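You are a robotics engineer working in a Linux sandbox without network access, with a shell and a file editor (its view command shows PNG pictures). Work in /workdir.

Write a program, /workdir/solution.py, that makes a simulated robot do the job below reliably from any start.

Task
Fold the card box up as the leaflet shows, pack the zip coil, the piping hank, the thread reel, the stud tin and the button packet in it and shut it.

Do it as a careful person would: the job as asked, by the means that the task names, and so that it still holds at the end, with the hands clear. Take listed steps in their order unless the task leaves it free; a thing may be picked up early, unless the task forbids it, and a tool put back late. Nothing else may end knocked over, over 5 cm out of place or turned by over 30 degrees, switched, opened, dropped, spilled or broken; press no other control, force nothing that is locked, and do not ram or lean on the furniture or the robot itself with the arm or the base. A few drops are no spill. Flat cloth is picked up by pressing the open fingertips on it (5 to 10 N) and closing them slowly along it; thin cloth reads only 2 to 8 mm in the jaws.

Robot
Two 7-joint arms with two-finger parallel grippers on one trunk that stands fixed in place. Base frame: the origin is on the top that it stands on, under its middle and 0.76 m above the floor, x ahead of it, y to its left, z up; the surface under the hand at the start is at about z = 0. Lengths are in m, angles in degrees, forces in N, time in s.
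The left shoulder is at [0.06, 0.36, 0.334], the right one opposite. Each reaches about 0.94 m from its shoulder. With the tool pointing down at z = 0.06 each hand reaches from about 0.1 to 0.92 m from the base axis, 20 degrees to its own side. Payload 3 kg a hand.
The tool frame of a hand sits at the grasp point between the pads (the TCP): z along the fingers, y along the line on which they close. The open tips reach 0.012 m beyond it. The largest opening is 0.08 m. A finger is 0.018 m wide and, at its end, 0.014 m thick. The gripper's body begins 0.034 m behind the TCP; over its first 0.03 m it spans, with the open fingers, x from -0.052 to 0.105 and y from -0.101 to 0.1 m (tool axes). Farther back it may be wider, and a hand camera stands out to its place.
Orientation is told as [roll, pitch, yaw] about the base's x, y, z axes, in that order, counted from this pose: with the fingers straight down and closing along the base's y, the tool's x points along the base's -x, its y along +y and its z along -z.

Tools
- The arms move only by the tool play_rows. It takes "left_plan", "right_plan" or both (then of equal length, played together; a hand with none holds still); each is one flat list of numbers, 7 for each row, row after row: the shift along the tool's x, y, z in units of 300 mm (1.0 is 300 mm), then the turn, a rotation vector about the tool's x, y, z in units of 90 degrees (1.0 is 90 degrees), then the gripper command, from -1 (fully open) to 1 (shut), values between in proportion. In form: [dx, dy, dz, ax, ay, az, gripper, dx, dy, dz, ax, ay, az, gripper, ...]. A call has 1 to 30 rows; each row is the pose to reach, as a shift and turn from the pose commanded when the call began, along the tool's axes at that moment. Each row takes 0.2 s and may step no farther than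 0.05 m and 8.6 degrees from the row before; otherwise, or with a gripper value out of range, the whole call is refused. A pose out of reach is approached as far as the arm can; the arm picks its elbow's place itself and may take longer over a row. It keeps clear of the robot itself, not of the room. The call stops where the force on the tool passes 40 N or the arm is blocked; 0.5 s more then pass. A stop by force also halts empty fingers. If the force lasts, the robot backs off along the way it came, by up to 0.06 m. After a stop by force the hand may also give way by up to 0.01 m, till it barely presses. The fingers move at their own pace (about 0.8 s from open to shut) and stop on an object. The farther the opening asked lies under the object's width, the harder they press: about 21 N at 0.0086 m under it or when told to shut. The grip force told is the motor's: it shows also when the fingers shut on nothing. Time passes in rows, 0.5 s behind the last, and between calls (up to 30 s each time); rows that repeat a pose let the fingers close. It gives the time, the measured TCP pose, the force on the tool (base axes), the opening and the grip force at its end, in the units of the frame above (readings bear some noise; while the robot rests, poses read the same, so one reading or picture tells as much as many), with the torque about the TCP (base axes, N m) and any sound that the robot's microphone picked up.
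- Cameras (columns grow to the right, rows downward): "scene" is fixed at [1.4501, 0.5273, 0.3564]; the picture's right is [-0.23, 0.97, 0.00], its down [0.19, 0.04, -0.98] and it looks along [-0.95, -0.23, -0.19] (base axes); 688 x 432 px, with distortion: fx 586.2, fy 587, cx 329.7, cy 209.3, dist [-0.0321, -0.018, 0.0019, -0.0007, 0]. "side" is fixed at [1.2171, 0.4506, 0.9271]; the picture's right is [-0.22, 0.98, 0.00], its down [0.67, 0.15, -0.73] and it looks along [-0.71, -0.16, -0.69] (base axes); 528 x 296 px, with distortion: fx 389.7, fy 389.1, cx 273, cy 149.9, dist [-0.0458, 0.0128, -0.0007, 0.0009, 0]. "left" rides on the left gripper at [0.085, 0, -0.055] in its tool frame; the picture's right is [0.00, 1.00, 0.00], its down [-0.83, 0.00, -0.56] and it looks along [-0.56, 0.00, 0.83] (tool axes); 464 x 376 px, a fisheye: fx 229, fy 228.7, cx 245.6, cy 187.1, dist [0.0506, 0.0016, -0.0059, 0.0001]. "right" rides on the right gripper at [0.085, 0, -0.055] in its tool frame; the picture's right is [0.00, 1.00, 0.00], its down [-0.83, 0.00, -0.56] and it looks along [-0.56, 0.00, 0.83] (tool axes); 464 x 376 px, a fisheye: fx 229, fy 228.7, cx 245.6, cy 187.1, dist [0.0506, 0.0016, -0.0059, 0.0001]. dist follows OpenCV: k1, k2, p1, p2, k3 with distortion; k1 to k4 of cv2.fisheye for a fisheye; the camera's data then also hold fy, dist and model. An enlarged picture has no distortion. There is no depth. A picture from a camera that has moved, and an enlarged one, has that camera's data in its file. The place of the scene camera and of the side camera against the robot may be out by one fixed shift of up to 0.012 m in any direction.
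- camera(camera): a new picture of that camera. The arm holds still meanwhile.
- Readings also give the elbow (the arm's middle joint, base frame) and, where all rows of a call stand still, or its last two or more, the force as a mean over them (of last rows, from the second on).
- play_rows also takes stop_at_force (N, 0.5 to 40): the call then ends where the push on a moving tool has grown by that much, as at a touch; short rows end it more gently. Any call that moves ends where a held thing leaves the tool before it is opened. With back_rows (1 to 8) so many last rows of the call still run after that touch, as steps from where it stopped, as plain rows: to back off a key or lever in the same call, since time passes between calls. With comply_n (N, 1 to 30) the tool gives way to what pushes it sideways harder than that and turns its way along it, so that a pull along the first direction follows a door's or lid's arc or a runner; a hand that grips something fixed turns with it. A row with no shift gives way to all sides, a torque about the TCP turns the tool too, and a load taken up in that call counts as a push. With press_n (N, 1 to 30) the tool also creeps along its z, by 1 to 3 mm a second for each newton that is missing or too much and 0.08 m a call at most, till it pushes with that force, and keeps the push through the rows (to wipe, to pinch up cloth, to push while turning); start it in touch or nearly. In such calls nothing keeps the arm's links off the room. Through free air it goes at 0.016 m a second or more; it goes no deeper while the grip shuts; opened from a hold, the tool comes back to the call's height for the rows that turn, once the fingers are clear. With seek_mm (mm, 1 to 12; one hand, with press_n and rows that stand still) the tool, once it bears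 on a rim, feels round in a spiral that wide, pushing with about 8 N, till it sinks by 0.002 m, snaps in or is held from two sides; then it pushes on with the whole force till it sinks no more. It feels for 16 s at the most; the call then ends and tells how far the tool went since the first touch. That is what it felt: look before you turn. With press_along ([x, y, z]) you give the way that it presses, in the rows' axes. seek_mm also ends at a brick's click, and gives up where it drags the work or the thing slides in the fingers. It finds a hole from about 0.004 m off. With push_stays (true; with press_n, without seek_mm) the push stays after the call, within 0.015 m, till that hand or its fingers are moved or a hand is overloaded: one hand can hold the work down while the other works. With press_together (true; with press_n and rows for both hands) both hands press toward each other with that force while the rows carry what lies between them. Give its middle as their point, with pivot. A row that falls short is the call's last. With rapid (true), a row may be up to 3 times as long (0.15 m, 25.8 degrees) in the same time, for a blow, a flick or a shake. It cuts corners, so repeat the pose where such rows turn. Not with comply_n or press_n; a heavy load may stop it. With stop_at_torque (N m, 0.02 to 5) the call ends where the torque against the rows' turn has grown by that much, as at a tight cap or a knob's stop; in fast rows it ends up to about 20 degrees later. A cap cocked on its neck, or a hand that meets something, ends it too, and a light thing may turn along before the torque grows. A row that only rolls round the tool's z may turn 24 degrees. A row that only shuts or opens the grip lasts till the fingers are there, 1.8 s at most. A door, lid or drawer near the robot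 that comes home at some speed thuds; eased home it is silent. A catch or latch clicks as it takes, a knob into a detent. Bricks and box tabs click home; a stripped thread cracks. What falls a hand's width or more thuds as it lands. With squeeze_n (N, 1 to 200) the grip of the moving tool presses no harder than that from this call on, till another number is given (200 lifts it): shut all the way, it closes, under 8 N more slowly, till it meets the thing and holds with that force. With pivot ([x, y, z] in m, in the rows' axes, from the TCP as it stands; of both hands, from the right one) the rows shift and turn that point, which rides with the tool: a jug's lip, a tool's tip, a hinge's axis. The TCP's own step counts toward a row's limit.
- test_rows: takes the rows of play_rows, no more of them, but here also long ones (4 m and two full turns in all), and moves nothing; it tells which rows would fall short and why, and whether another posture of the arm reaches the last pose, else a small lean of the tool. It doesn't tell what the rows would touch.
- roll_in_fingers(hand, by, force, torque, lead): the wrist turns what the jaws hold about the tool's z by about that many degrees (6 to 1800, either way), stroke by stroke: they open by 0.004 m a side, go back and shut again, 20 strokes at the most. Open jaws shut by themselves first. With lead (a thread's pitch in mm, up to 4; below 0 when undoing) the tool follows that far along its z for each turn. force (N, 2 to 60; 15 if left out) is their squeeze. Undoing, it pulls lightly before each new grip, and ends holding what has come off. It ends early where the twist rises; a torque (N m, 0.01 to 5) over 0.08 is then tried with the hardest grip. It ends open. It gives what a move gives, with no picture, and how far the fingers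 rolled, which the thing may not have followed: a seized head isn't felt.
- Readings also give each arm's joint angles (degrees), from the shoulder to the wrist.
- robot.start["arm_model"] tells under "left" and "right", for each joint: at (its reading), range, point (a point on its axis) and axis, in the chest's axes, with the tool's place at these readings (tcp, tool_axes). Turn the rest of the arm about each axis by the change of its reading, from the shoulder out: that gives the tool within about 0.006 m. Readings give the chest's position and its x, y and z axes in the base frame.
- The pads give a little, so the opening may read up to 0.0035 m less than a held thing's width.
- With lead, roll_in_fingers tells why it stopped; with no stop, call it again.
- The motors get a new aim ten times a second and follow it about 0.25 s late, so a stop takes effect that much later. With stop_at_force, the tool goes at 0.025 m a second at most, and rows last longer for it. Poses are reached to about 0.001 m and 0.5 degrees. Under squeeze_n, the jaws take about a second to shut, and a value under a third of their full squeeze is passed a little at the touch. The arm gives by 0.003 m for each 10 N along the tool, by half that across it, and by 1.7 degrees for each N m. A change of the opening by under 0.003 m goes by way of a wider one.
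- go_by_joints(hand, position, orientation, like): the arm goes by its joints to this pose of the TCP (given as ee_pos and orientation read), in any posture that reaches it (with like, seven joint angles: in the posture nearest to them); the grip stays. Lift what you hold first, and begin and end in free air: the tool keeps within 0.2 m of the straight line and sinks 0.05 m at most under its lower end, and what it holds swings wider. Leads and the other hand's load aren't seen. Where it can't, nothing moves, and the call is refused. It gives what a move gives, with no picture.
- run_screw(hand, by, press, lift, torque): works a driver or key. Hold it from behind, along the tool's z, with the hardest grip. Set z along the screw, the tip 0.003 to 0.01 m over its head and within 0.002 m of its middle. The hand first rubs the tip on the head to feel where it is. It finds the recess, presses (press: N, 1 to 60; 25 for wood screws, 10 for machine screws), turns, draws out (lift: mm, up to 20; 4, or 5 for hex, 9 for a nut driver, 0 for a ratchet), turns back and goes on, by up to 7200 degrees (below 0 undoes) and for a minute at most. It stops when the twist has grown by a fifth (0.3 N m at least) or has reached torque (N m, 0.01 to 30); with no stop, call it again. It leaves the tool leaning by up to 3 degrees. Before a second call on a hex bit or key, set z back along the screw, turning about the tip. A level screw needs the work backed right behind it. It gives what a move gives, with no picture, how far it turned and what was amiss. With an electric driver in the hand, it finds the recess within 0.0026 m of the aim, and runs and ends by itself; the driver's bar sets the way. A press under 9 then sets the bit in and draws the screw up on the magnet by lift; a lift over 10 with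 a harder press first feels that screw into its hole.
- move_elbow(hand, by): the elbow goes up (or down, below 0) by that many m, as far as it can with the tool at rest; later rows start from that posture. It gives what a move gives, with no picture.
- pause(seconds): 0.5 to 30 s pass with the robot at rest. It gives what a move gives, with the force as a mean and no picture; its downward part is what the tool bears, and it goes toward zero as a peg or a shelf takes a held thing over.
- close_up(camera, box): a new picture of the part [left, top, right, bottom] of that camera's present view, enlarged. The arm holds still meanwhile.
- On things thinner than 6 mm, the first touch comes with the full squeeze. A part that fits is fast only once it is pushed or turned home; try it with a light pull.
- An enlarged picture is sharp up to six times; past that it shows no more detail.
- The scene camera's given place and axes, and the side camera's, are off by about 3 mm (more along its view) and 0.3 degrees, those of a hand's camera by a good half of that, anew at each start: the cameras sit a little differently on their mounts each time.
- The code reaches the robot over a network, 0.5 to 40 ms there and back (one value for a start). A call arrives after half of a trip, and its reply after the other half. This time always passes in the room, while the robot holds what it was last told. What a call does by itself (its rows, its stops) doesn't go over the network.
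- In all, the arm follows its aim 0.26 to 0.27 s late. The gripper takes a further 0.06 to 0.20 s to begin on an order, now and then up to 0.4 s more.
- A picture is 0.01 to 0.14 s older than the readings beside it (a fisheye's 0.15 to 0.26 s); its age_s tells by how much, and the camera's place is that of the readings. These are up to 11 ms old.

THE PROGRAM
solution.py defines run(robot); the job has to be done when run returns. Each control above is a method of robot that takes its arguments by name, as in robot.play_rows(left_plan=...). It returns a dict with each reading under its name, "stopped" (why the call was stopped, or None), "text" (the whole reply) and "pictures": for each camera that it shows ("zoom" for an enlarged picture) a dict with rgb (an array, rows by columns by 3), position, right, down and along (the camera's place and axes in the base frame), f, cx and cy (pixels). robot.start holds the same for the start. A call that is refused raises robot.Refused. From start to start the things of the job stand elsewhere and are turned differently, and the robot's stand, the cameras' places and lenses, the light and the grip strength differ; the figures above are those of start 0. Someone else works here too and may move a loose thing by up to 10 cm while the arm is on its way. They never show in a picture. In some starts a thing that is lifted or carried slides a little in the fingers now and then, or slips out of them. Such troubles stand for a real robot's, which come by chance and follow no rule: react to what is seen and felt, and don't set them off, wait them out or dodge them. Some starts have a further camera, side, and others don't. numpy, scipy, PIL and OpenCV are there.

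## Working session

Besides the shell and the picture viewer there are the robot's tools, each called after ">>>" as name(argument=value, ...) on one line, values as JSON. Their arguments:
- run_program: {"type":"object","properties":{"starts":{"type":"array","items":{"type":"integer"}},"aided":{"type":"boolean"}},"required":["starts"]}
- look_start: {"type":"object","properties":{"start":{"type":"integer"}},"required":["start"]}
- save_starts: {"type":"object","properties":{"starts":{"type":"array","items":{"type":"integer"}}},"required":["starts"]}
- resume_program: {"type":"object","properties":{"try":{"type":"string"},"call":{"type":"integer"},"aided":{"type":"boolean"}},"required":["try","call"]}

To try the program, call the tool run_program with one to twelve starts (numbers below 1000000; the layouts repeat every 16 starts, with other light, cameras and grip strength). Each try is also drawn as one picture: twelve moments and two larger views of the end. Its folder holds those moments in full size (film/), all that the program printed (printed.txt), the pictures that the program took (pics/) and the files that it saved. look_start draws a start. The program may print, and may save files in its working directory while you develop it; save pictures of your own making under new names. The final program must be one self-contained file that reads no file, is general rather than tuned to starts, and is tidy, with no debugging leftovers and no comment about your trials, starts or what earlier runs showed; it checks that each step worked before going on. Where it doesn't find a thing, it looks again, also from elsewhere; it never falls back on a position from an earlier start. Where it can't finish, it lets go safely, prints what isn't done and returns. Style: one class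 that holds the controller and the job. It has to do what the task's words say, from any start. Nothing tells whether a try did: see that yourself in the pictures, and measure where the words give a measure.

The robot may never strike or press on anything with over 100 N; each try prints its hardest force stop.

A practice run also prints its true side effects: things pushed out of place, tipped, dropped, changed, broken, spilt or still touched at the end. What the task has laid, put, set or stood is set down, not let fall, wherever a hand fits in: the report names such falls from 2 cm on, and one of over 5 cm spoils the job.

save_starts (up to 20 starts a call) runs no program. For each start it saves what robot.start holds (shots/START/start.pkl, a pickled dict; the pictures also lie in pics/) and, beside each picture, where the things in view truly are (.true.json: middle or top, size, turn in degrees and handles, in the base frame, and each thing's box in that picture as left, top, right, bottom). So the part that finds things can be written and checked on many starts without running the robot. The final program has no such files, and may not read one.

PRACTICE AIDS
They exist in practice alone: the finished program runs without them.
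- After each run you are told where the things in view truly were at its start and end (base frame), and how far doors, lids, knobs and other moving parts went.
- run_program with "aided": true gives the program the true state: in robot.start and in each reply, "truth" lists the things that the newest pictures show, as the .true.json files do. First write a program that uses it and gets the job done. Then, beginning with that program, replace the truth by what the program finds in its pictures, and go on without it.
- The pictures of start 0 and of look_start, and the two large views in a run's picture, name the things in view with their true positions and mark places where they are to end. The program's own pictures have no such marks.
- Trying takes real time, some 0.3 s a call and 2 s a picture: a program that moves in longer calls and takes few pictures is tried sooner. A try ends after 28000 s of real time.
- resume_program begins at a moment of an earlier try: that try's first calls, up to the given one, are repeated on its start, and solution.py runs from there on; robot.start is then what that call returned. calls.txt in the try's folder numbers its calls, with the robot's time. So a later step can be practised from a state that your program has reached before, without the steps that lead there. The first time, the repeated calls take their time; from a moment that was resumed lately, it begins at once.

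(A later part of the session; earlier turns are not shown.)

```bash
cd /workdir; cat src/1_arm.py src/2_card.py
```

```text
"""Folds a card mailer box as its leaflet shows, packs five sewing notions in it and shuts it.

The box has its own frame: origin under the middle of its floor, X from the lid towards the front wall, Y towards the
right side, Z up. Its place on the table is (x, y, yaw). Every fold is described in that frame as a list of options
for the hand that works and for the hand that holds the card down. The controller looks for a place at which both arms
can carry out one pair of options, slides the box there, folds, and checks the result in its pictures.
"""
import itertools

import cv2
import numpy as np
from scipy import ndimage, sparse
from scipy.sparse.csgraph import dijkstra
from scipy.spatial.transform import Rotation

X, Y, Z = np.eye(3)
HANDS = ("left", "right")
OTHER = {"left": "right", "right": "left"}
DOWN = np.diag([-1.0, 1.0, -1.0])


# ---------------------------------------------------------------------------------------------------------- geometry

def turn(axis, degrees):
    x, y, z = axis
    k = np.array([[0, -z, y], [z, 0, -x], [-y, x, 0]]) / (x * x + y * y + z * z) ** 0.5
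    a = np.radians(degrees)
    return np.eye(3) + np.sin(a) * k + (1 - np.cos(a)) * k @ k


def cross(a, b):
    return a[..., [1, 2, 0]] * b[..., [2, 0, 1]] - a[..., [2, 0, 1]] * b[..., [1, 2, 0]]


def dot(a, b):
    return np.einsum("...i,...i", a, b)


def norm(a):
    return np.sqrt(dot(a, a))


def unit(a):
    return a / norm(a)[..., None]


def block_distance(points, block):
    """Signed distance of points from a block (rotation, shift, low corner, high corner)."""
    rotation, shift, low, high = block
    x, y, z = np.abs(rotation.T @ (points - shift).reshape(-1, 3).T - (low + high)[:, None] / 2) - (high - low)[:, None] / 2
    outside = np.sqrt(np.maximum(x, 0) ** 2 + np.maximum(y, 0) ** 2 + np.maximum(z, 0) ** 2)
    return (outside + np.minimum(np.maximum(np.maximum(x, y), z), 0)).reshape(points.shape[:-1])


def sphere_gap(a, a_radii, b, b_radii):
    """Least distance between two sets of spheres, less what the robot itself keeps between its parts."""
    square = (a * a).sum(-1)[..., :, None] + (b * b).sum(-1)[..., None, :] - 2 * a @ np.swapaxes(b, -1, -2)
    return (np.sqrt(np.maximum(square, 0)) - a_radii[:, None] - b_radii).min((-1, -2)) - 0.022


def place_frame(place):
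    return turn(Z, place[2]), np.array([place[0], place[1], 0.0])


def place_span(a, b):
    """How far apart two places are, a turn counted by the way that the walls make."""
    d = np.abs(np.asarray(a) - b)
    return np.hypot(d[..., 0], d[..., 1]) + 0.002 * d[..., 2]


def place_line(a, b, step):
    return a + (b - a) * np.linspace(0, 1, int(place_span(a, b) / step) + 2)[:, None]


# -------------------------------------------------------------------------------------------------------------- arms

LINK_A = (0, 0, 0, 0.0825, -0.0825, 0, 0.088)
LINK_D = (0.333, 0, 0.316, 0, 0.384, 0, 0)
LINK_TWIST = np.radians([0, -90, 90, 90, -90, 90, 90])
TOOL = np.array([[-1, 0, 0, 0], [0, -1, 0, 0], [0, 0, 1, 0.207], [0, 0, 0, 1]])
FOOT = {"left": np.array([0.06, 0.36, 0.001]), "right": np.array([0.06, -0.36, 0.001])}
SIGNS = {"left": np.array([-1, 1, -1, -1, -1, -1, -1]), "right": np.array([1, 1, 1, -1, 1, -1, 1])}
OFFSETS = np.array([0, 0, 0, 0, 0, 180, 0])
LIMITS = {hand: np.radians([[-164, -99, -164, -174, -164, 1, low], [164, 99, 164, -6, 164, 213, low + 328]])
          for hand, low in (("left", -119), ("right", -209))}
PARKED = {"left": np.radians([(35, -25, 0, -135, 0, 110, 30), (75, -20, 0, -125, 0, 105, 60), (0, -15, 0, -105, 0, 90, 0)]),
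          "right": np.radians([(30, -25, 0, -115, 0, 90, 0), (45, -20, 0, -95, 0, 75, 0), (0, -30, 0, -115, 0, 85, 0)])}

# Spheres that cover the right arm (link, x, y, z, radius); link 7 is the hand. The left arm is its mirror image.
SPHERES = np.array(
    [(0, 0, -.08, 0, .055), (0, 0, -.03, 0, .06), (0, 0, 0, -.12, .06), (0, 0, 0, -.17, .06),
     (1, 0, 0, .03, .055), (1, 0, 0, .08, .055), (1, 0, -.06, .03, .055), (1, 0, -.12, 0, .055), (1, 0, -.17, 0, .055),
     (2, 0, 0, -.06, .05), (2, 0, 0, -.1, .06), (2, .08, .06, 0, .052), (2, .08, .02, 0, .052),
     (3, 0, 0, .02, .052), (3, 0, 0, .06, .052), (3, -.08, .095, 0, .055), (3, -.08, .06, 0, .052),
     (4, 0, .03, 0, .05), (4, 0, .082, 0, .05), (4, 0, 0, -.22, .052), (4, 0, .052, -.18, .04), (4, 0, .08, -.14, .032),
     (4, 0, .087, -.1, .032), (4, 0, .093, -.055, .034),
     (5, 0, 0, .009, .05), (5, .088, .035, 0, .045), (5, .088, 0, 0, .045), (5, .088, -.03, 0, .045),
     (7, 0, 0, -.127, .045), (7, .085, 0, -.06, .024), (7, .055, 0, -.085, .022), (7, -.034, 0, -.055, .021)]
    + [(7, 0, y, z, .028) for y in (-.078, -.04, 0, .04, .078) for z in (-.055, -.08)])
LINK = SPHERES[:, 0].astype(int)
RADII = SPHERES[:, 4].astype(np.float32)
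SHOULDER, ARM, WRIST, PALM = LINK <= 1, LINK >= 2, LINK >= 4, LINK == 7
MIRROR = np.where(((LINK % 2 == 0) | PALM)[:, None], [1, -1, 1], [1, 1, -1])
SPHERE_MAP = {hand: np.einsum("nk,nj->kjn", np.eye(8)[LINK], np.c_[SPHERES[:, 1:4] * mirror, np.ones(len(LINK))])
              .reshape(32, -1).astype(np.float32) for hand, mirror in (("left", MIRROR), ("right", 1))}


def joint_frames(hand, joints):
    """The frames of the seven links and of the tool, for any stack of postures."""
    joints = np.asarray(joints)
    links = np.zeros(joints.shape + (4, 4))
    c, s, ca, sa = np.cos(joints), np.sin(joints), np.cos(LINK_TWIST), np.sin(LINK_TWIST)
    links[..., 0, 0], links[..., 0, 1], links[..., 0, 3], links[..., 3, 3] = c, -s, LINK_A, 1
    links[..., 1, 0], links[..., 1, 1], links[..., 1, 2], links[..., 1, 3] = s * ca, c * ca, -sa, -sa * LINK_D
    links[..., 2, 0], links[..., 2, 1], links[..., 2, 2], links[..., 2, 3] = s * sa, c * sa, ca, ca * LINK_D
    links[..., 0, :3, 3] += FOOT[hand]
    frames = list(itertools.accumulate(np.moveaxis(links, -3, 0), np.matmul))
    return np.stack(frames + [frames[-1] @ TOOL], -3)


def arm_spheres(hand, joints):
    rows = np.swapaxes(joint_frames(hand, joints)[..., :3, :], -2, -3).astype(np.float32)
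    return np.swapaxes((rows.reshape(-1, 32) @ SPHERE_MAP[hand]).reshape(*rows.shape[:-2], -1), -1, -2)


def tip_spheres(points, rotations, width):
    """Spheres of 0.014 m radius round the fingers."""
    local = np.array([(0, side * (width / 2 + out), z) for side in (1, -1) for out, z in ((0.006, 0.0), (0.013, -0.02))])
    return points[..., None, :] + local @ np.swapaxes(rotations, -1, -2)


def solve_arm(hand, points, rotations, step):
    """Postures that reach the poses, for angles of the last joint `step` degrees apart, with the index of their pose."""
    low, high = LIMITS[hand]
    grid = np.arange(low[6] + 0.1, high[6], np.radians(step))
    index, q7 = np.repeat(np.arange(len(points)), len(grid)), np.tile(grid, len(points))
    x7, y7, z7 = -rotations[index, :, 0], -rotations[index, :, 1], rotations[index, :, 2]
    c7, s7 = np.cos(q7)[:, None], np.sin(q7)[:, None]
    x6, y6, z6 = c7 * x7 - s7 * y7, -z7, s7 * x7 + c7 * y7
    to_shoulder = FOOT[hand] + 0.333 * Z - (points[index] - 0.207 * z7 - 0.088 * x6)
    reach, upper, lower = norm(to_shoulder), np.hypot(0.316, 0.0825), np.hypot(0.384, 0.0825)
    found = []
    with np.errstate(invalid="ignore"):
        q4 = (np.arccos((upper ** 2 + lower ** 2 - reach ** 2) / (2 * upper * lower))
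              + np.arctan2(0.316, 0.0825) + np.arctan2(0.384, 0.0825) - 2 * np.pi)
        lean = np.arctan2(0.0825, 0.384) + np.arccos((reach ** 2 + lower ** 2 - upper ** 2) / (2 * reach * lower))
        along, across = dot(to_shoulder, x6), dot(to_shoulder, y6)
        spread = np.arccos(-reach * np.cos(lean) / np.hypot(along, across))
        c4, s4 = np.cos(q4)[:, None], np.sin(q4)[:, None]
        for wrist in (1, -1):
            q6 = (np.arctan2(along, across) + wrist * spread + 0.5) % (2 * np.pi) - 0.5
            c6, s6 = np.cos(q6)[:, None], np.sin(q6)[:, None]
            z5, x5 = s6 * x6 + c6 * y6, c6 * x6 - s6 * y6
            x4 = unit(to_shoulder - dot(to_shoulder, z5)[:, None] * z5)
            q5 = np.arctan2(-dot(x5, cross(x4, z5)), dot(x5, x4))
            x3, z3 = c4 * x4 - s4 * z5, s4 * x4 + c4 * z5
            for shoulder in (1, -1):
                q1 = np.arctan2(shoulder * z3[:, 1], shoulder * z3[:, 0])
                z2 = np.stack([-np.sin(q1), np.cos(q1), 0 * q1], 1)
                q3 = np.arctan2(dot(x3, z2), dot(x3, cross(z2, z3)))
                found.append(np.stack([q1, shoulder * np.arccos(z3[:, 2]), q3, q4, q5, q6, q7], 1))
    joints = np.vstack(found)
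    good = ((joints > low) & (joints < high)).all(1) & (np.abs(joints[:, [0, 2, 4]]) < [2.0, 1.35, 2.2]).all(1)
    return joints[good], np.tile(index, 4)[good]


def follow(hand, joints, points, rotations):
    """Where rows take the postures on their way to the poses, and by how much they miss."""
    for _ in range(4):
        frames = joint_frames(hand, joints)
        axes, tool = frames[:, :7, :3, 2], frames[:, 7]
        jacobian = np.concatenate([cross(axes, tool[:, None, :3, 3] - frames[:, :7, :3, 3]), axes], 2)
        error = np.c_[points - tool[:, :3, 3], cross(np.swapaxes(tool[:, :3, :3], 1, 2), np.swapaxes(rotations, 1, 2)).sum(1) / 2]
        square = np.swapaxes(jacobian, 1, 2) @ jacobian + 1e-4 * np.eye(6)
        joints = joints + (jacobian @ np.linalg.solve(square, error[..., None]))[..., 0]
    return joints, np.abs(error).max(1)


# -------------------------------------------------------------------------------------------------------------- hand

TIP = 0.0123
PAD = 0.0145
BODY = np.array(
    [(side * x, y, z) for y in np.linspace(-0.1, 0.1, 21) for side in (1, -1)
     for x, z in ((.006, -.0345), (.019, -.0345), (.023, -.046), (.026, -.06), (.027, -.08), (.028, -.105))]
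    + [(0, y, z) for y in (-0.101, 0.101) for z in (-.046, -.06, -.08, -.1)]
    + [(x, y, z) for y in (-0.016, 0, 0.016) for x, z in ((-.052, -.045), (-.04, -.045), (-.052, -.06), (-.052, -.081), (.075, -.063),
                                                          (.096, -.049), (.11, -.069), (.06, -.077), (.04, -.087))])


def finger_points(width, step=0.0115):
    """Points on the two fingers at an opening, in the tool's frame."""
    points = []
    for z in np.arange(TIP, -0.0346, -step):
        outer = PAD + np.clip((-0.0055 - z) * 0.55, 0, 0.0105)
        inner, half = (0.0, 0.009) if z > -0.0056 else (outer - 0.011, 0.01)
        points += [(x, y, z) for x in (-half, half) for y in np.linspace(inner, outer, 4)] + [(0, outer, z)]
    points = np.array(points) + Y * width / 2
    return np.vstack([points, points * [1, -1, 1]])


SHUT_FINGERS = finger_points(0, 0.0015)


def lowest_point(points):
    """The middle of the lowest of the points."""
    bottom = points[:, 2].min()
    return np.r_[points[points[:, 2] < bottom + 0.001, :2].mean(0), bottom]


def pointing_down(closing):
    return np.stack([cross(closing, -Z), closing, -Z], 1)


def leanings(yaws, pitches):
    return [(turn(Z, yaw) @ DOWN @ turn(Y, pitch), abs(pitch)) for yaw in yaws for pitch in pitches]


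def above(point, height=0.115):
    return np.r_[point[:2], max(height, point[2] + 0.03)]


# -------------------------------------------------------------------------------------------------------------- card

def rectangle(x0, x1, y0, y1):
    return [(x0, y0), (x1, y0), (x1, y1), (x0, y1)]


def blank():
    """The panels of the flat blank, in mm: parent, a point of the crease, the way out from it, outline."""
    panels = {"floor": (None, (0, 0), (1, 0), rectangle(-86.5, 86.5, -101.5, 101.5)),
              "front wall": ("floor", (86.5, 0), (1, 0), rectangle(86.5, 139.5, -103, 103)),
              "wall top": ("front wall", (139.5, 0), (1, 0), rectangle(139.5, 146.5, -99, 99)),
              "inner wall": ("wall top", (146.5, 0), (1, 0), rectangle(146.5, 197.5, -98, 98)),
              "back wall": ("floor", (-86.5, 0), (-1, 0), rectangle(-139.5, -86.5, -103, 103)),
              "lid": ("back wall", (-139.5, 0), (-1, 0), rectangle(-304, -139.5, -96, 96)),
              "tuck": ("lid", (-304, 0), (-1, 0), [(-304, -93), (-304, 93), (-353, 82), (-353, -82)])}
    for side, s in (("left", -1), ("right", 1)):
        panels[f"{side} side"] = ("floor", (0, 101.5 * s), (0, s), rectangle(-83.5, 83.5, 101.5 * s, 154.5 * s))
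        panels[f"{side} wing"] = ("lid", (-238, 96 * s), (0, s),
                                  [(-146, 96 * s), (-299, 96 * s), (-281, 143.5 * s), (-195, 143.5 * s)])
        for end, e in (("front", 1), ("back", -1)):
            outline = [(83.5, 104.5), (143, 104.5), (143, 143), (124, 153), (83.5, 153)]
            panels[f"{side} {end} ear"] = (f"{side} side", (83.5 * e, 128.7 * s), (e, 0), [(x * e, y * s) for x, y in outline])
    return {name: (parent, np.r_[point, 1.5] / 1000, np.r_[way, 0.0], np.array(outline) / 1000)
            for name, (parent, point, way, outline) in panels.items()}


PANELS = blank()
SIDES = ("left side", "right side")
CARD = 0.003
WALL = 0.053
BOUNDS = {name: (np.r_[outline.min(0), 0], np.r_[outline.max(0), CARD]) for name, (*_, outline) in PANELS.items()}
# A wall that is raised by the edge of a panel farther out: the second crease and that panel.
CHAINS = {"front wall": ("wall top", "inner wall"), "back wall": ("lid", "lid")}
SLOT_X, SLOT_SPAN = 0.0808, 0.074


def panel_frames(angles):
    """Rotation and shift of every panel in the box's frame."""
    frames = {}
    for name, (parent, point, way, _) in PANELS.items():
        if parent is None:
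            frames[name] = np.eye(3), np.zeros(3)
        else:
            fold, (rotation, shift) = turn((way[1], -way[0], 0), angles.get(name, 0)), frames[parent]
            frames[name] = rotation @ fold, shift + rotation @ (point - fold @ point)
    return frames


def raised_blocks(angles):
    return {name: (rotation, shift, *BOUNDS[name]) for name, (rotation, shift) in panel_frames(angles).items()
            if rotation[2, 2] < 0.995}


def crease(name, angles):
    """A point of a panel's crease, the crease's axis, and the way out and the normal that the panel has unfolded."""
    parent, point, way, _ = PANELS[name]
    rotation, shift = panel_frames(angles)[parent]
    return shift + rotation @ point, rotation @ cross(way, Z), rotation @ way, rotation @ Z


def reach_of(name):
    """How far the edge by which a panel is raised lies from its crease."""
    _, point, way, _ = PANELS[name]
    return ((PANELS[CHAINS.get(name, (name,))[-1]][3] - point[:2]) @ way[:2]).max()


def card_rim(angles):
    """Points along the edges of all panels."""
    points = []
    for name, (rotation, shift) in panel_frames(angles).items():
        outline = np.c_[PANELS[name][3], np.full(len(PANELS[name][3]), CARD / 2)]
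        for a, b in zip(outline, np.roll(outline, -1, 0)):
            points.append(shift + np.linspace(a, b, int(norm(b - a) / 0.035) + 1, endpoint=False) @ rotation.T)
    return np.vstack(points)


def hand_room(points, rotation, width, blocks, touched=()):
    """Clearance of the hand from the table and from raised panels; the fingers may meet those in `touched`."""
    cloud = np.vstack([BODY, finger_points(width)]) @ rotation.T
    body = np.arange(len(cloud)) < len(BODY)
    room = points[..., 2] + cloud[body, 2].min() - 0.004
    for name, (frame, shift, low, high) in blocks.items():
        top = shift[2] + np.maximum(frame[2] * low, frame[2] * high).sum()
        near = (cloud[:, 2] + points[..., 2].min() < top + 0.012) & (body | (name not in touched))
        if near.any():
            room = np.minimum(room, block_distance(points[..., None, :] + cloud[near], (frame, shift, low, high)).min(-1))
    return room


def first_touch(cloud, way, name, angles):
    """How far the points go along a way till they meet a panel (NaN if they pass it)."""
    (rotation, shift), (low, high) = panel_frames(angles)[name], BOUNDS[name]
    local, way = (cloud - shift) @ rotation, way @ rotation
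    way = np.where(np.abs(way) < 1e-9, 1e-9, way)
    a, b = (low - local) / way, (high - local) / way
    enter, leave = np.minimum(a, b).max(1), np.maximum(a, b).min(1)
    return enter[enter <= leave].min() if (enter <= leave).any() else np.nan


# ------------------------------------------------------------------------------------------------ how folds are made

def option(poses, merit, **details):
    """One way for a hand to do a step: it comes down on the first of the poses and passes through the others."""
    return dict(poses=[(above(poses[0][0]), poses[0][1])] + poses, merit=merit, **details)


def bundle(options, width=0.0):
    return dict(options=options, width=width, merit=np.array([o["merit"] for o in options]),
                points=np.array([[p for p, _ in o["poses"]] for o in options]),
                rotations=np.array([[r for _, r in o["poses"]] for o in options]))


def hold_options(spots, states, yaws=range(0, 360, 45)):
    """Shut fingers pressing the card on the table at one of the spots (x, y, merit), clear of the card in all states.

    A side that stands loose may be leaned outwards a little.
    """
    blocks = [raised_blocks({**state, **{side: 70 for side in SIDES if 70 < state[side] == states[0][side] and state["inner wall"] < 80}})
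              for state in states]
    options = []
    for rotation, lean in leanings(yaws, (-35, -20, 0, 20, 35)):
        points = np.array([(x, y, CARD) for x, y, _ in spots]) - lowest_point(SHUT_FINGERS @ rotation.T)
        rooms = np.min([hand_room(points, rotation, 0, b) for b in blocks], 0)
        options += [option([(point, rotation)], spot[2] + min(room, 0.01) - 0.0002 * lean)
                    for point, room, spot in zip(points, rooms, spots) if room > 0.004]
    return bundle(options)


def clamp_options(states, along):
    """Jaws that pinch a side wall near the front and lean out of the way of the lid; better on the side of `along`."""
    options, blocks = [], [raised_blocks(state) for state in states]
    for (side, s), flip, lean, x in itertools.product(zip(SIDES, (-1, 1)), (1, -1), (30, 42, 54), (0.03, 0.045)):
        pose = np.array([x, s * 0.1015, 0.043]), turn(Y, lean) @ pointing_down(flip * Y)
        room = min(hand_room(*pose, 0.01, b, (side,)) for b in blocks)
        if room > 0.003:
            options.append(option([pose], min(room, 0.012) - 0.05 * abs(along - s * 0.1), pinch=True))
    return bundle(options, 0.03)


def flap_state(angles, name, angle):
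    if name in CHAINS:
        return {**angles, CHAINS[name][1]: 0, name: min(angle, 90), CHAINS[name][0]: max(angle - 90, 0)}
    return {**angles, name: angle}


def edge_height(name, angle):
    a = np.radians(angle)
    return CARD / 2 + reach_of(name) * np.sin(a) - CARD / 2 * np.cos(a)


def flap_pose(angles, name, style, angle):
    """The pose of the shut hand when it has pushed a flap up by its edge, and then over, to that angle."""
    point, axis, out, _ = crease(name, angles)
    rotation, along = turn(axis, -style["lean"] * np.interp(angle, [45, 110], [0, 1])) @ style["upright"], style["along"]
    cloud = SHUT_FINGERS @ rotation.T
    lead = lowest_point(cloud)
    lead += out * ((cloud[cloud[:, 2] < lead[2] + 0.001] - lead) @ out).min()
    foot, length, a = (point + axis * along) * [1, 1, 0], reach_of(name), np.radians(angle)
    state, panel = flap_state(angles, name, angle), CHAINS.get(name, (name,))[-1]
    if name in CHAINS and angle > 90:
        radial, normal = Z * np.sin(a) + out * np.cos(a), out * np.sin(a) - Z * np.cos(a)
        return foot + Z * (WALL + CARD / 2) + radial * (length - WALL - 0.014) + normal * 0.002 - lead, rotation
    deepest = 0.016 if name in CHAINS else 0.009
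    bite = np.interp(angle, [33, 55], [min(edge_height(name, angles[name]) - 0.0005, deepest), deepest])
    height = min(edge_height(name, min(angle, 90)) - bite, length - 0.0125)
    lever = length - np.interp(angle, [135, 165], [0.011, 0.011 if name in SIDES else 0.018])
    pressed = CARD / 2 + lever * np.sin(a)
    if angle > 90:
        height = min(height, pressed)
    if angle <= 120:
        start = foot + out * (length + 0.05) + Z * height - lead
        return start - out * first_touch(start + cloud - Z * 0.0005, -out, panel, state), rotation
    start = foot + out * lever * np.cos(a) * min(1, height / pressed) + Z * 0.1 - lead
    return start - Z * first_touch(start + cloud, -Z, panel, state), rotation


def flap_job(angles, name, goal, alongs, spots):
    """Raising a flat flap: one pair of bundles for each point of its edge, the holder in line with it."""
    point, axis, out, _ = crease(name, angles)
    keys = [angles[name], 45, 90] + ([(90 + goal) / 2] if name in CHAINS else []) + [goal]
    states = [flap_state(angles, name, key) for key in keys]
    blocks = [raised_blocks(state) for state in states]
    touched = [other for other in PANELS if name in (other, PANELS[other][0])] + list(CHAINS.get(name, ())) + ["tuck"]
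    rotations = [(turn(out, lean) @ pointing_down(flip * axis), -0.0002 * abs(lean))
                 for flip in (1, -1) for lean in (-15, -8, 0, 8, 15)]
    if name not in CHAINS:
        rotations += [(turn(out, lean) @ pointing_down(flip * out), -0.0002 * abs(lean) - 0.008)
                      for flip in (1, -1) for lean in (-40, -30, -15, 0, 15, 30, 40)]
    pairs = []
    for along in alongs:
        options = []
        for (upright, merit), lean in itertools.product(rotations, (0, 15, 32) if name in CHAINS else (0,) if name in SIDES else (0, 15)):
            style = dict(upright=upright, along=along, lean=lean)
            poses = [flap_pose(angles, name, style, key) for key in keys]
            poses[0] = poses[0][0] + out * 0.006, poses[0][1]
            if np.isfinite([p for p, _ in poses]).all():
                room = min(hand_room(*pose, 0, b, touched) for pose, b in zip(poses, blocks))
                if room > (-0.006 if name == "back wall" else 0.002):
                    options.append(option(poses, merit + min(room, 0.01), style=style))
        held = [(*(point + axis * (along + aside) - out * back)[:2], merit) for back, aside, merit in spots]
        hold = clamp_options(states, axis[1] * along) if name == "back wall" else hold_options(held, states)
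        pairs.append((bundle(options), hold))
    return dict(pairs=pairs, states=states + [flap_state(angles, name, angle) for angle in (20, 70)])


def ear_state(angles, name, angle, side_angle=85):
    return {**angles, name: angle, PANELS[name][0]: side_angle}


def ear_pose(angles, name, style, angle, side_angle=85):
    """The pose of the hand that pinches an ear by its top edge and so also holds its side nearly upright."""
    side, point, way, _ = PANELS[name]
    (rotation, shift), up = panel_frames(ear_state(angles, name, angle, side_angle))[name], PANELS[side][2]
    axes = np.stack([cross(style["flip"] * Z, -up), style["flip"] * Z, -up], 1) @ turn(Y, style["lean"])
    return shift + rotation @ (point + 0.044 * way + 0.017 * up), rotation @ axes


def ear_job(angles, name, goal):
    keys = np.linspace(angles[name], goal, 5)
    states = [ear_state(angles, name, key) for key in keys]
    blocks = [raised_blocks(state) for state in states]
    options = []
    for flip, lean in itertools.product((1, -1), (-14, 0, 14)):
        style = dict(flip=flip, lean=lean)
        poses = [ear_pose(angles, name, style, key) for key in keys]
        if min(hand_room(*pose, CARD, b, (name, PANELS[name][0])) for pose, b in zip(poses, blocks)) > 0.002:
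            options.append(option(poses, -0.0005 * abs(lean), style=style))
    hinge = crease(name, angles)[0][:2]
    flat = [x for x, panel in ((-0.22, "lid"), (-0.17, "lid"), (-0.115, "back wall"), (-0.05, "floor"), (0, "floor"), (0.05, "floor"),
                               (0.115, "front wall"), (0.17, "inner wall")) if panel not in blocks[0]]
    spots = [(x, y, 0) for x in flat for y in (-0.07, 0, 0.07) if 0.16 < norm(hinge - (x, y)) < 0.32]
    return dict(pairs=[(bundle(options, 0.05), hold_options(spots, states[::4], range(0, 360, 60)))], states=states[::2])


def jaw_point(x, z, width, along):
    """Where the hand stands over the front wall when the pad nearer the lid has its lower edge at (x, z), all in mm."""
    return np.array([x + width / 2, along, z]) / 1000 + Z * TIP


def roll_path(along):
    """The way of the jaw that takes the inner wall over the ears and down, while the other one passes outside the wall.

    From level on it slides towards the crease, so that its friction doesn't drag the front wall against the ears.
    """
    rising = [(101 + r * np.cos(a), 1.5 + r * np.sin(a)) for r, a in zip((96, 96, 96, 97, 98, 100), np.radians([18, 30, 45, 60, 75, 88]))]
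    over = [(101 - r * np.sin(a), 56 + r * np.cos(a)) for r, a in zip((47, 49, 52, 55), np.radians([18, 36, 54, 72]))]
    return [jaw_point(x, z, 50, along) for x, z in rising + over + [(51, 58), (57, 43), (58.5, 30), (58.5, 13)]]


def roll_job(angles):
    options = [option([(roll_path(along)[i], pointing_down(flip * X)) for i in (0, 5, 9, -1)], -abs(along) * 0.0001, along=along)
               for flip in (1, -1) for along in (-20, 0, 20)]
    state = flap_state(angles, "front wall", 180)
    spots = [(x, y, 0.05 * x - 0.1 * abs(y)) for x in (-0.17, -0.115, -0.065) for y in (-0.06, 0, 0.06)]
    return dict(pairs=[(bundle(options, 0.05), hold_options(spots, [state]))], states=[state])


def grip_options(angles):
    """Grips by which the box can be slid: across the two slots while it is flat, then on a wall."""
    grips = []
    if max(angles["left side"], angles["right side"]) < 55:
        for rotation, lean in leanings((0, 180), (-42, -33, 33, 42)):
            point = np.array([SLOT_X, 0, CARD]) - lowest_point(finger_points(0.079, 0.003) @ rotation.T)
            grips.append(dict(pose=(point, rotation), merit=0, panel="floor", width=0.079))
    walls = [name for name in ("left side", "right side") if angles[name] >= 55] + ["front wall"] * (angles["inner wall"] > 80)
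    for name in walls:
        point, axis, out, normal = crease(name, angles)
        a = np.radians(angles[name])
        middle = point + 0.032 * (out * np.cos(a) + normal * np.sin(a)) + Z * 0.01 - out * 0.0035 * (name == "front wall")
        for along, flip, lean in itertools.product((-0.04, 0, 0.04), (1, -1), (-30, -15, 0, 15, 30)):
            grips.append(dict(pose=(middle + axis * along, turn(out, lean) @ pointing_down(flip * out)),
                              merit=-0.0002 * abs(lean), panel=name, width=0.04))
    blocks = raised_blocks(angles)
    return [g for g in grips if hand_room(*g["pose"], g["width"], blocks, (g["panel"], "wall top", "inner wall")) > 0.002]
```

```bash
cd /workdir; cat src/4_motion.py
```

```text
# -------------------------------------------------------------------------------------------------------- controller

LATTICE = np.stack(np.meshgrid(np.arange(0.12, 0.47, 0.015), np.arange(0.07, 0.54, 0.015), np.arange(-186, 181, 6),
                               indexing="ij"), -1)


class BoxPacker:
    """The controller and the job. A step that can't be done raises RuntimeError."""

    def __init__(self, robot):
        self.robot = robot
        self.readings = dict(robot.start)
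        self.aim = {hand: self.pose(hand) for hand in HANDS}
        self.opening = {hand: min(self.readings[f"{hand}_grip_width"], 0.08) for hand in HANDS}
        self.random = np.random.default_rng(0)
        self.place = None
        self.angles = dict.fromkeys(PANELS, 0.0)
        self.leaflet = self.leaflet_foot = self.tray = self.table_edge = None

    # ------------------------------------------------------------------------------------------ readings and moves

    def call(self, control, **arguments):
        reply = getattr(self.robot, control)(**arguments)
        self.readings.update(reply)
        return reply

    def pose(self, hand):
        rotation = Rotation.from_euler("xyz", self.readings[f"{hand}_orientation"], degrees=True).as_matrix() @ DOWN
        return np.array(self.readings[f"{hand}_ee_pos"]), rotation

    def joints(self, hand):
        return np.radians(SIGNS[hand] * self.readings[f"{hand}_joint angles"] + OFFSETS)

    def force(self, hand):
        return np.array(self.readings[f"{hand}_force"])

    def on_table(self, point, rotation=np.eye(3)):
        """A pose given in the box's frame, in the base frame."""
        frame, origin = place_frame(self.place)
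        return origin + frame @ point, frame @ rotation

    def play(self, hand, rows, **options):
        """Plays rows (point, rotation, opening) and tells whether the hand got to the end of them."""
        for first in range(0, len(rows), 30):
            part, (origin, axes) = rows[first:first + 30], self.aim[hand]
            plan = [np.r_[axes.T @ (p - origin) / 0.3, Rotation.from_matrix(axes.T @ r).as_rotvec() / (np.pi / 2), 1 - w / 0.04]
                    for p, r, w in part]
            reply = self.call("play_rows", **{f"{hand}_plan": np.concatenate(plan).tolist()}, **options)
            self.aim[hand], self.opening[hand] = part[-1][:2], part[-1][2]
            if reply["stopped"] or "out of reach" in reply["text"]:
                self.aim[hand] = self.pose(hand)
                return False
        return True

    def move(self, hand, *stops, step=0.04, **options):
        """Goes straight from stop to stop; each is a point or a dict of `point`, `rotation`, `opening`, `step`."""
        (point, rotation), opening, rows = self.aim[hand], self.opening[hand], []
        for stop in stops:
            stop = stop if isinstance(stop, dict) else dict(point=stop)
            goal, facing, opening = stop.get("point", point), stop.get("rotation", rotation), stop.get("opening", opening)
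            spin = Rotation.from_matrix(rotation.T @ facing).as_rotvec()
            count = max(1, int(np.ceil(max(norm(goal - point) / stop.get("step", step), np.degrees(norm(spin)) / 8))))
            rows += [(point + (goal - point) * k, rotation @ Rotation.from_rotvec(spin * k).as_matrix(), opening)
                     for k in np.arange(1, count + 1) / count]
            point, rotation = goal, facing
        return self.play(hand, rows, **options)

    def grip(self, hand, opening, rows=4, **options):
        return self.play(hand, [(*self.aim[hand], opening)] * rows, **options)

    def push(self, hand, way, newtons, step):
        """Creeps along a way until the hand pushes with that force; tells whether it does."""
        for _ in range(6):
            missing = newtons + self.force(hand) @ way
            if missing < 1.5 + 0.04 * newtons:
                return True
            self.move(hand, self.aim[hand][0] + way * np.clip(missing / 3000, 0.001, 0.0035), step=step)
        return False

    def rise(self, hand):
        point = self.pose(hand)[0]
        self.move(hand, dict(point=point + Z * 0.003, step=0.004), above(point))

    # -------------------------------------------------------------------------------------------------- clearances

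    def room_for_spheres(self, centres, radii):
        """Clearance of spheres on a forearm or hand from the leaflet, the tray, the robot's pole and its feet."""
        x, y, z = np.moveaxis(centres, -1, 0)
        room = np.minimum(block_distance(centres, self.leaflet) - 0.01, block_distance(centres, self.tray))
        room = np.minimum(room, np.hypot(x + 0.11 * z, y) - np.where(z < 0.16, 0.075, 0.04))
        to_foot = np.sqrt((x - FOOT["left"][0]) ** 2 + (np.abs(y) - FOOT["left"][1]) ** 2 + np.maximum(z - 0.12, 0) ** 2)
        return (np.minimum(np.minimum(room, to_foot - 0.107), x + 0.3) - radii).min(-1)

    def room_for_arm(self, hand, spheres, blocks):
        """Clearance of an arm from the room, both shoulders and the tall parts of the box."""
        links = ARM & ~PALM
        room = np.minimum(self.room_for_spheres(spheres[..., ARM, :], RADII[ARM]), (spheres[..., links, 2] - RADII[links]).min(-1) - 0.07)
        room = np.minimum(room, sphere_gap(spheres[..., WRIST, :], RADII[WRIST], spheres[..., SHOULDER, :], RADII[SHOULDER]) + 0.006)
        shoulder = FOOT[OTHER[hand]] + np.outer((0.17, 0.25, 0.333), Z)
        room = np.minimum(room, sphere_gap(spheres[..., ARM, :], RADII[ARM], shoulder, np.full(3, 0.06)))
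        for block in blocks:
            room = np.minimum(room, (block_distance(spheres[..., links, :], block) - RADII[links]).min(-1))
        return room

    @staticmethod
    def card_blocks(place, states, least_height=0.0):
        frame, origin = place_frame(place)
        return [(frame @ r, origin + frame @ s, low, high) for state in states for r, s, low, high in raised_blocks(state).values()
                if s[2] + np.maximum(r[2] * low, r[2] * high).sum() > least_height]

    def room_for_box(self, places, rim):
        """Clearance of the card's rim at the places. What lies flat passes under the robot's foot and pole."""
        yaw = np.radians(places[..., 2:])
        c, s = np.cos(yaw), np.sin(yaw)
        x, y = places[..., :1] + c * rim[:, 0] - s * rim[:, 1], places[..., 1:2] + s * rim[:, 0] + c * rim[:, 1]
        ground = np.stack([x, y, 0 * x], -1)
        room = np.minimum(block_distance(ground, self.leaflet_foot), block_distance(ground + np.outer(rim[:, 2], Z), self.tray))
        up = rim[:, 2] > 0.008
        behind, aside = FOOT["left"][0] - x[..., up], y[..., up] - FOOT["left"][1]
        to_foot = np.hypot(behind - np.clip(behind, 0, 0.1), aside) - 0.078 - 0.3 * np.clip(behind, 0, 0.06)
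        room[..., up] = np.minimum(room[..., up], np.minimum(to_foot, np.hypot(x[..., up], y[..., up]) - 0.055))
        borne = self.table_edge - 0.035 - np.maximum(places[..., 1] - 0.04 * s[..., 0], places[..., 1] - 0.08 * s[..., 0])
        return np.minimum(np.minimum(room, x + 0.23).min(-1), borne)

    # ---------------------------------------------------------------------------------------------------- postures

    def postures(self, hand, options, place, blocks, step=9.0, most=60, avoid=None):
        """Postures that carry a hand through options of a bundle: arrays of clearance, merit, option and joint path."""
        if not options["options"]:
            return None
        frame, origin = place_frame(place)
        points, rotations = origin + options["points"] @ frame.T, frame @ options["rotations"]
        palm = points[..., None, :] + SPHERES[PALM, 1:4] @ np.swapaxes(rotations, -1, -2)
        room = np.minimum(self.room_for_spheres(palm, RADII[PALM]),
                          self.room_for_spheres(tip_spheres(points, rotations, options["width"]), 0.012)).min(1)
        if avoid is not None:
            pressed = points[:, -1, 1] < self.table_edge - 0.015
            apart = sphere_gap(palm[:, -1, None, None], RADII[PALM], avoid[..., WRIST, :], RADII[WRIST]).min(2).max(1)
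            room = np.where(pressed, np.minimum(room, apart), -1)
        wrist = norm(points - 0.207 * rotations[..., 2] - FOOT[hand] - 0.333 * Z).min(1)
        rank = np.minimum(room, 0.018) + options["merit"] + 0.3 * np.minimum(wrist - 0.3, 0)
        chosen = [i for i in np.argsort(-rank) if room[i] > -0.003 and wrist[i] > 0.19][:most]
        if not chosen:
            return None
        joints, index = solve_arm(hand, points[chosen, 0], rotations[chosen, 0], step)
        index, (low, high) = np.array(chosen)[index], LIMITS[hand]
        clear, path = np.minimum(room[index], 0.018), np.zeros((len(index), 0, 7))
        for k in range(points.shape[1]):
            if not len(index):
                return None
            if k:
                joints, miss = follow(hand, joints, points[index, k], rotations[index, k])
                clear = np.where(miss > 0.003, -1, clear)
            slack = np.minimum(joints - low, high - joints)
            slack[:, 3] = np.minimum(2 * slack[:, 3], -0.6 - joints[:, 3])
            clear = np.minimum(clear, np.minimum(0.15 * (slack.min(1) - 0.06), self.room_for_arm(hand, arm_spheres(hand, joints), blocks)))
            path, good = np.concatenate([path, joints[:, None]], 1), clear > -0.003
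            joints, index, clear, path = joints[good], index[good], clear[good], path[good]
        if not len(index):
            return None
        start = path[:, 0]
        merit = (options["merit"][index] - 0.004 * start[:, 2] ** 2 - 0.002 * np.abs(start[:, 4]) - 0.008 * (np.abs(start[:, 1]) < 0.1)
                 - 0.001 * np.abs(start - self.joints(hand)).sum(1) + self.random.normal(0, 0.0005, len(index)))
        return clear, merit, index, path

    def plan_hand(self, hand, work, hold, place, states):
        """The best postures for `hand` to do the work while the other one holds, or keeps away if `hold` is None."""
        other, blocks = OTHER[hand], self.card_blocks(place, states, 0.075)
        found = self.postures(hand, work, place, blocks)
        if found is None:
            return None
        clear, merit, index, path = found
        best = []
        for i in np.argsort(-clear - merit):
            if len(best) < 10 and all(np.abs(path[i, 0] - path[j, 0]).max() > 0.45 for j in best):
                best.append(i)
        spheres = arm_spheres(hand, path[best])
        if hold is None:
            idle = np.vstack([self.joints(other), PARKED[other]])
            room = np.minimum(self.room_in_passing(other, idle, self.card_blocks(place, states)) + 0.01, 0.018)
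            partner = room, np.r_[0.006, 0, 0, 0], None, idle[:, None]
        else:
            partner = self.postures(other, hold, place, blocks, 14.0, 36, spheres)
            if partner is None:
                return None
        partner_spheres, plan = arm_spheres(other, partner[3][:, -1])[:, ARM], None
        for i, poses in zip(best, spheres):
            both, alive = np.minimum(partner[0], clear[i]), np.arange(len(partner[0]))
            for pose in poses[::-1]:
                alive = alive[both[alive] + merit[i] + partner[1][alive] > (plan["score"] if plan else -0.1)]
                if len(alive):
                    both[alive] = np.minimum(both[alive], sphere_gap(partner_spheres[alive], RADII[ARM], pose, RADII))
            score = both[alive] + merit[i] + partner[1][alive] + 5 * np.minimum(both[alive], 0)
            if len(alive) and (plan is None or score.max() > plan["score"]):
                j = alive[score.argmax()]
                plan = dict(score=score.max(), clear=both[j], hand=hand, work=work["options"][index[i]],
                            hold=hold and hold["options"][partner[2][j]], postures={hand: path[i, 0], other: partner[3][j, 0]})
        return plan

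    def plan_job(self, job, place):
        plans = [self.plan_hand(hand, work, hold, place, job["states"])
                 for work, hold in job["pairs"] for hand in job.get("hands", HANDS)]
        return max((p for p in plans if p and p["clear"] > 0), key=lambda p: p["score"], default=None)

    def plan_alone(self, options, width=0.0, hands=HANDS):
        """The best way for one hand to follow one of the options, which are given in the base frame."""
        frame, origin = place_frame(self.place)
        local = [dict(o, poses=[(frame.T @ (p - origin), frame.T @ r) for p, r in o["poses"]]) for o in options]
        return self.plan_job(dict(pairs=[(bundle(local, width), None)], states=[self.angles], hands=hands), self.place)

    # ------------------------------------------------------------------------------------------------------ travel

    def room_in_passing(self, hand, joints, blocks, other=None):
        spheres, tool = arm_spheres(hand, joints), joint_frames(hand, joints)[:, 7]
        room = self.room_for_arm(hand, spheres, ())
        if other is not None:
            room = np.minimum(room, sphere_gap(spheres, RADII, arm_spheres(OTHER[hand], other), RADII))
        tips = tip_spheres(tool[:, :3, 3], tool[:, :3, :3], self.opening[hand])
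        centres, radii = np.concatenate([spheres[:, WRIST], tips], 1), np.r_[RADII[WRIST], np.full(4, 0.016)]
        room = np.minimum(room, np.minimum(self.room_for_spheres(tips, 0.016), (centres[..., 2] - radii).min(-1) - 0.045))
        for block in blocks:
            room = np.minimum(room, (block_distance(centres, block) - radii).min(-1) - 0.01)
        return room

    def route(self, hand, start, goal, other, tries, direct=True):
        """Postures by way of which an arm gets to a goal, found by growing a tree from either end."""
        blocks, (low, high) = self.card_blocks(self.place, [self.angles]), LIMITS[hand]
        ends = self.room_in_passing(hand, np.array([start, goal]), blocks, other)

        def free(a, b):
            line = np.linspace(a, b, int(np.abs(b - a).max() / 0.06) + 2)
            need = np.minimum(ends[0] + 0.03 * np.abs(line - start).max(1), ends[1] + 0.03 * np.abs(line - goal).max(1))
            return (self.room_in_passing(hand, line, blocks, other) > np.minimum(need - 0.002, 0.012)).all()

        if ends[1] < -0.01:
            return None
        if direct and free(start, goal):
            return [goal]
        trees = [[[start]], [[goal]]]
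        for attempt in range(tries):
            grown, met = trees[attempt % 2], trees[1 - attempt % 2]
            wish = start + (goal - start) * self.random.uniform(-0.1, 1.1) + self.random.normal(0, 0.25 + 0.002 * attempt, 7)
            wish = np.clip(wish, low + 0.1, high - 0.1)
            branch = min(grown, key=lambda b: norm(b[-1] - wish))
            node = branch[-1] + (wish - branch[-1]) * min(1, 0.6 / np.abs(wish - branch[-1]).max())
            if abs(node[1]) < 0.12 or not free(branch[-1], node):
                continue
            grown.append(branch + [node])
            nearest = min(met, key=lambda b: norm(b[-1] - node))
            if free(node, nearest[-1]):
                path = (grown[-1] + nearest[::-1])[::-1 if attempt % 2 else 1]
                kept = [0] if direct else [0, 1]
                while kept[-1] < len(path) - 1:
                    at = kept[-1]
                    kept.append(next(k for k in range(len(path) - 1, at, -1) if k == at + 1 or free(path[at], path[k])))
                return [path[k] for k in kept[1:]]
        return None

    @staticmethod
    def legs(hand, start, goal):
        """Splits a move by joints so that the tool keeps near a straight line in each leg."""
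        for count in itertools.count(1):
            track = joint_frames(hand, np.linspace(start, goal, 8 * count + 1))[:, 7, :3, 3]
            parts = [track[8 * i:8 * i + 9] for i in range(count)]
            if all(norm(p - np.linspace(p[0], p[-1], 9)).max() < 0.12 and p[:, 2].min() > p[[0, -1], 2].min() - 0.03 for p in parts):
                break
        choices = [[start + (goal - start) * (i + d) / count for d in (0, -0.15, 0.15, -0.3, 0.3)] for i in range(1, count)]
        return [next((q for q in c if abs(q[1]) > 0.1), c[0]) for c in choices] + [goal]

    def travel(self, hand, route):
        """Follows a route by joints; where the arm refuses or strays, it finds a new one from there."""
        goal = route[-1]
        for _ in range(6):
            starts, direct = [self.joints(hand)] + route, True
            for posture in [q for a, b in zip(starts, route) if np.abs(b - a).max() > 0.01 for q in self.legs(hand, a, b)]:
                tool = joint_frames(hand, posture)[7]
                try:
                    reply = self.call("go_by_joints", hand=hand, position=tool[:3, 3].tolist(),
                                      orientation=Rotation.from_matrix(tool[:3, :3] @ DOWN).as_euler("xyz", degrees=True).tolist(),
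                                      like=(SIGNS[hand] * (np.degrees(posture) - OFFSETS)).tolist())
                except self.robot.Refused:
                    direct = False
                    break
                self.aim[hand] = self.pose(hand) if reply["stopped"] else (tool[:3, 3], tool[:3, :3])
                if reply["stopped"] or (posture is not goal and np.abs(self.joints(hand) - posture).max() > 0.2):
                    break
            else:
                return True
            route = self.route(hand, self.joints(hand), goal, self.joints(OTHER[hand]), 300, direct)
            if route is None:
                break
        return False

    def take_postures(self, goals):
        """Brings both arms to their postures, one after the other, parking one or both on the way if need be."""
        orders = [[(a, goals[a]), (OTHER[a], goals[OTHER[a]])] for a in HANDS]
        orders += [[(a, q), (OTHER[a], goals[OTHER[a]]), (a, goals[a])] for a in HANDS for q in PARKED[a]]
        orders += [[(a, PARKED[a][0]), (OTHER[a], PARKED[OTHER[a]][0])] + order for a in HANDS for order in orders[:2]]
        for tries, order in itertools.product((0, 40, 250), orders):
            at, routes = {hand: self.joints(hand) for hand in HANDS}, []
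            for hand, goal in order:
                routes.append(self.route(hand, at[hand], goal, at[OTHER[hand]], tries))
                at[hand] = goal
                if routes[-1] is None:
                    break
            else:
                return all(self.travel(hand, route) for (hand, _), route in zip(order, routes))
        return False

    # --------------------------------------------------------------------------------------------- placing the box

    def box_ways(self):
        """The cost of sliding the box to each place of the lattice, and a function that gives the way there."""
        rim, nodes = card_rim(self.angles), LATTICE.reshape(-1, 3)
        room = np.concatenate([self.room_for_box(part, rim) for part in np.array_split(nodes, 20)])
        least = min(self.room_for_box(self.place, rim) - 0.004, 0.002)
        toll = np.where(room > least, 1 + 300 * np.maximum(0.012 - room, 0), np.inf)
        grid, links = np.arange(len(nodes)).reshape(LATTICE.shape[:3]), []
        for step in [s for s in itertools.product((-1, 0, 1), repeat=3) if s > (0, 0, 0)]:
            a, b = (grid[tuple(slice(max(k * d, 0), n + min(k * d, 0)) for d, n in zip(step, grid.shape))].ravel() for k in (1, -1))
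            cost = place_span(nodes[a], nodes[b]) * (toll[a] + toll[b]) / 2
            links.append(np.c_[a, b, cost][np.isfinite(cost)])
        near = np.flatnonzero((place_span(nodes, self.place) < 0.03) & np.isfinite(toll))
        links.append(np.c_[np.full(len(near), len(nodes)), near, (place_span(nodes[near], self.place) + 1e-6) * toll[near]])
        a, b, cost = np.vstack(links).T
        graph = sparse.csr_matrix((cost, (a.astype(int), b.astype(int))), shape=(len(nodes) + 1,) * 2)
        costs, previous = dijkstra(graph, directed=False, indices=len(nodes), return_predecessors=True)

        def way_to(node):
            way = []
            while node != len(nodes):
                way, node = [nodes[node]] + way, previous[node]
            way, kept = np.array([self.place] + way), [0]
            rooms = np.minimum(self.room_for_box(way, rim), 0.011) - 0.001
            while kept[-1] < len(way) - 1:
                at = kept[-1]
                kept.append(next(k for k in range(len(way) - 1, at, -1) if k == at + 1 or (
                    self.room_for_box(place_line(way[at], way[k], 0.012), rim) > np.interp(
                        np.linspace(at, k, len(place_line(way[at], way[k], 0.012))), np.arange(len(way)), rooms)).all()))
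            return np.vstack([way[:1]] + [place_line(way[a], way[b], 0.03)[1:] for a, b in zip(kept, kept[1:])])

        return costs[:-1], way_to

    def ease(self, job, places):
        """A quick guess at how well the arms can do a job at the places."""
        work, hold = job["pairs"][len(job["pairs"]) // 2]
        spots = [b["points"][:, 1:, :2].mean(0) for b in (work, hold or work)]
        yaw = np.radians(places[:, 2:])
        spots = [np.stack([places[:, :1] + np.cos(yaw) * s[:, 0] - np.sin(yaw) * s[:, 1],
                           places[:, 1:2] + np.sin(yaw) * s[:, 0] + np.cos(yaw) * s[:, 1], 0 * yaw * s[:, 0]], -1) for s in spots]
        to_foot = [norm(s - FOOT["left"]).min(1) for s in spots]
        free = sum(np.minimum(block_distance(s, self.leaflet_foot).min(1), 0.1) for s in spots)
        leftwards = (spots[0].mean(1) - spots[1].mean(1)) @ (0.5, 0.85, 0)
        return 0.5 * free + np.max([np.minimum(to_foot[a], 0.32) + np.minimum(to_foot[1 - a], 0.22) + 0.25 * s * leftwards
                                    for a, s in ((0, 1), (1, -1))], 0)

    def find_place(self, job, rim, ahead):
        """The way to a place where the job, and if possible the jobs ahead, can be done with room to spare."""
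        costs, way_to = self.box_ways()
        nodes = np.flatnonzero(np.isfinite(costs) & (LATTICE[..., 2].ravel() > job.get("least_yaw", -999)))
        room = np.concatenate([self.room_for_box(part, rim) for part in np.array_split(LATTICE.reshape(-1, 3)[nodes], 20)])
        nodes, room = nodes[room > 0.007], room[room > 0.007]
        places = LATTICE.reshape(-1, 3)[nodes]
        promise = self.ease(job, places) + sum(0.5 * self.ease(j, places) for j in ahead) + np.minimum(room, 0.025) - 0.12 * costs[nodes]
        best, best_worth = None, 0.0
        for attempt in range(min(90, len(places))):
            i = promise.argmax()
            span = place_span(places, places[i])
            promise -= np.where(span < 0.03, 1, 0.02 * np.exp(-span / 0.08))
            plan = self.plan_job(job, places[i])
            worth = plan and min(plan["clear"], room[i], 0.012) * (1 + sum(self.plan_job(j, places[i]) is not None for j in ahead))
            if plan and worth > best_worth:
                best, best_worth = nodes[i], worth
            if best_worth >= np.interp(attempt, [0, 12, 30, 60], [0.011 * (1 + len(ahead)), 0.011, 0.008, 0.004]):
                break
        return None if best is None else way_to(best)

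    def slide_box(self, way):
        """Slides the box along a way, in as many grips as that takes."""
        for _ in range(6):
            grips = grip_options(self.angles)
            for count in sorted({len(way), 2 * len(way) // 3 + 1, len(way) // 3 + 1, 3, 2} & set(range(2, len(way) + 1)))[::-1]:
                frames = [place_frame(place) for place in way[:count]]
                plan = self.plan_alone([option([(o + f @ g["pose"][0], f @ g["pose"][1]) for f, o in frames], g["merit"], grip=g)
                                        for g in grips], 0.04)
                if plan:
                    break
            else:
                return
            if not self.take_postures(plan["postures"]):
                continue
            if not self.confirm_place():
                return
            self.drag(plan["hand"], plan["work"]["grip"], way[1:count])
            self.locate_box()
            way = np.vstack([self.place, way[count:]])
            if len(way) == 1:
                return

    def drag(self, hand, grip, places):
        point, rotation = self.on_table(*grip["pose"])
        self.move(hand, dict(point=above(point), rotation=rotation, opening=grip["width"]), squeeze_n=200)
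        if grip["panel"] == "floor":
            self.move(hand, point + Z * 0.012, dict(point=point + Z * 0.001, step=0.004), dict(point=point - Z * 0.002, step=0.001))
            self.push(hand, -Z, 6, 0.001)
            self.grip(hand, SLOT_SPAN - 0.008, 6, squeeze_n=12)
            held = abs(self.readings[f"{hand}_grip_width"] - SLOT_SPAN) < 0.003
        else:
            self.move(hand, point, step=0.02)
            self.grip(hand, 0, 5, squeeze_n=15)
            held = self.readings[f"{hand}_grip_width"] > 0.001
        if held:
            sunk = self.aim[hand][0] - point
            self.move(hand, *[dict(point=o + f @ grip["pose"][0] + sunk, rotation=f @ grip["pose"][1])
                              for f, o in map(place_frame, places)], step=0.014)
            self.place = places[-1].copy()
        self.grip(hand, grip["width"], 3, squeeze_n=200)
        self.rise(hand)

    def stage(self, make_job, ahead=()):
        """Brings the box and both arms to where a job can be done, and gives the plan for it."""
        for attempt in range(8):
            job = make_job()
            rim = np.unique(np.vstack([card_rim(state) for state in job["states"] + [self.angles]]).round(4), axis=0)
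            fits = self.room_for_box(self.place, rim) > 0.001 and self.place[2] > job.get("least_yaw", -999) - 10
            plan = self.plan_job(job, self.place) if fits else None
            if plan is None or plan["clear"] < (0.005 if attempt == 0 else 0.001):
                way = self.find_place(job, rim, [make() for make in ahead] if attempt == 0 else [])
                if way is not None:
                    self.slide_box(way)
                    continue
            if plan and self.take_postures(plan["postures"]) and self.confirm_place():
                return plan
        raise RuntimeError("no place was found at which both hands reach the box")
```

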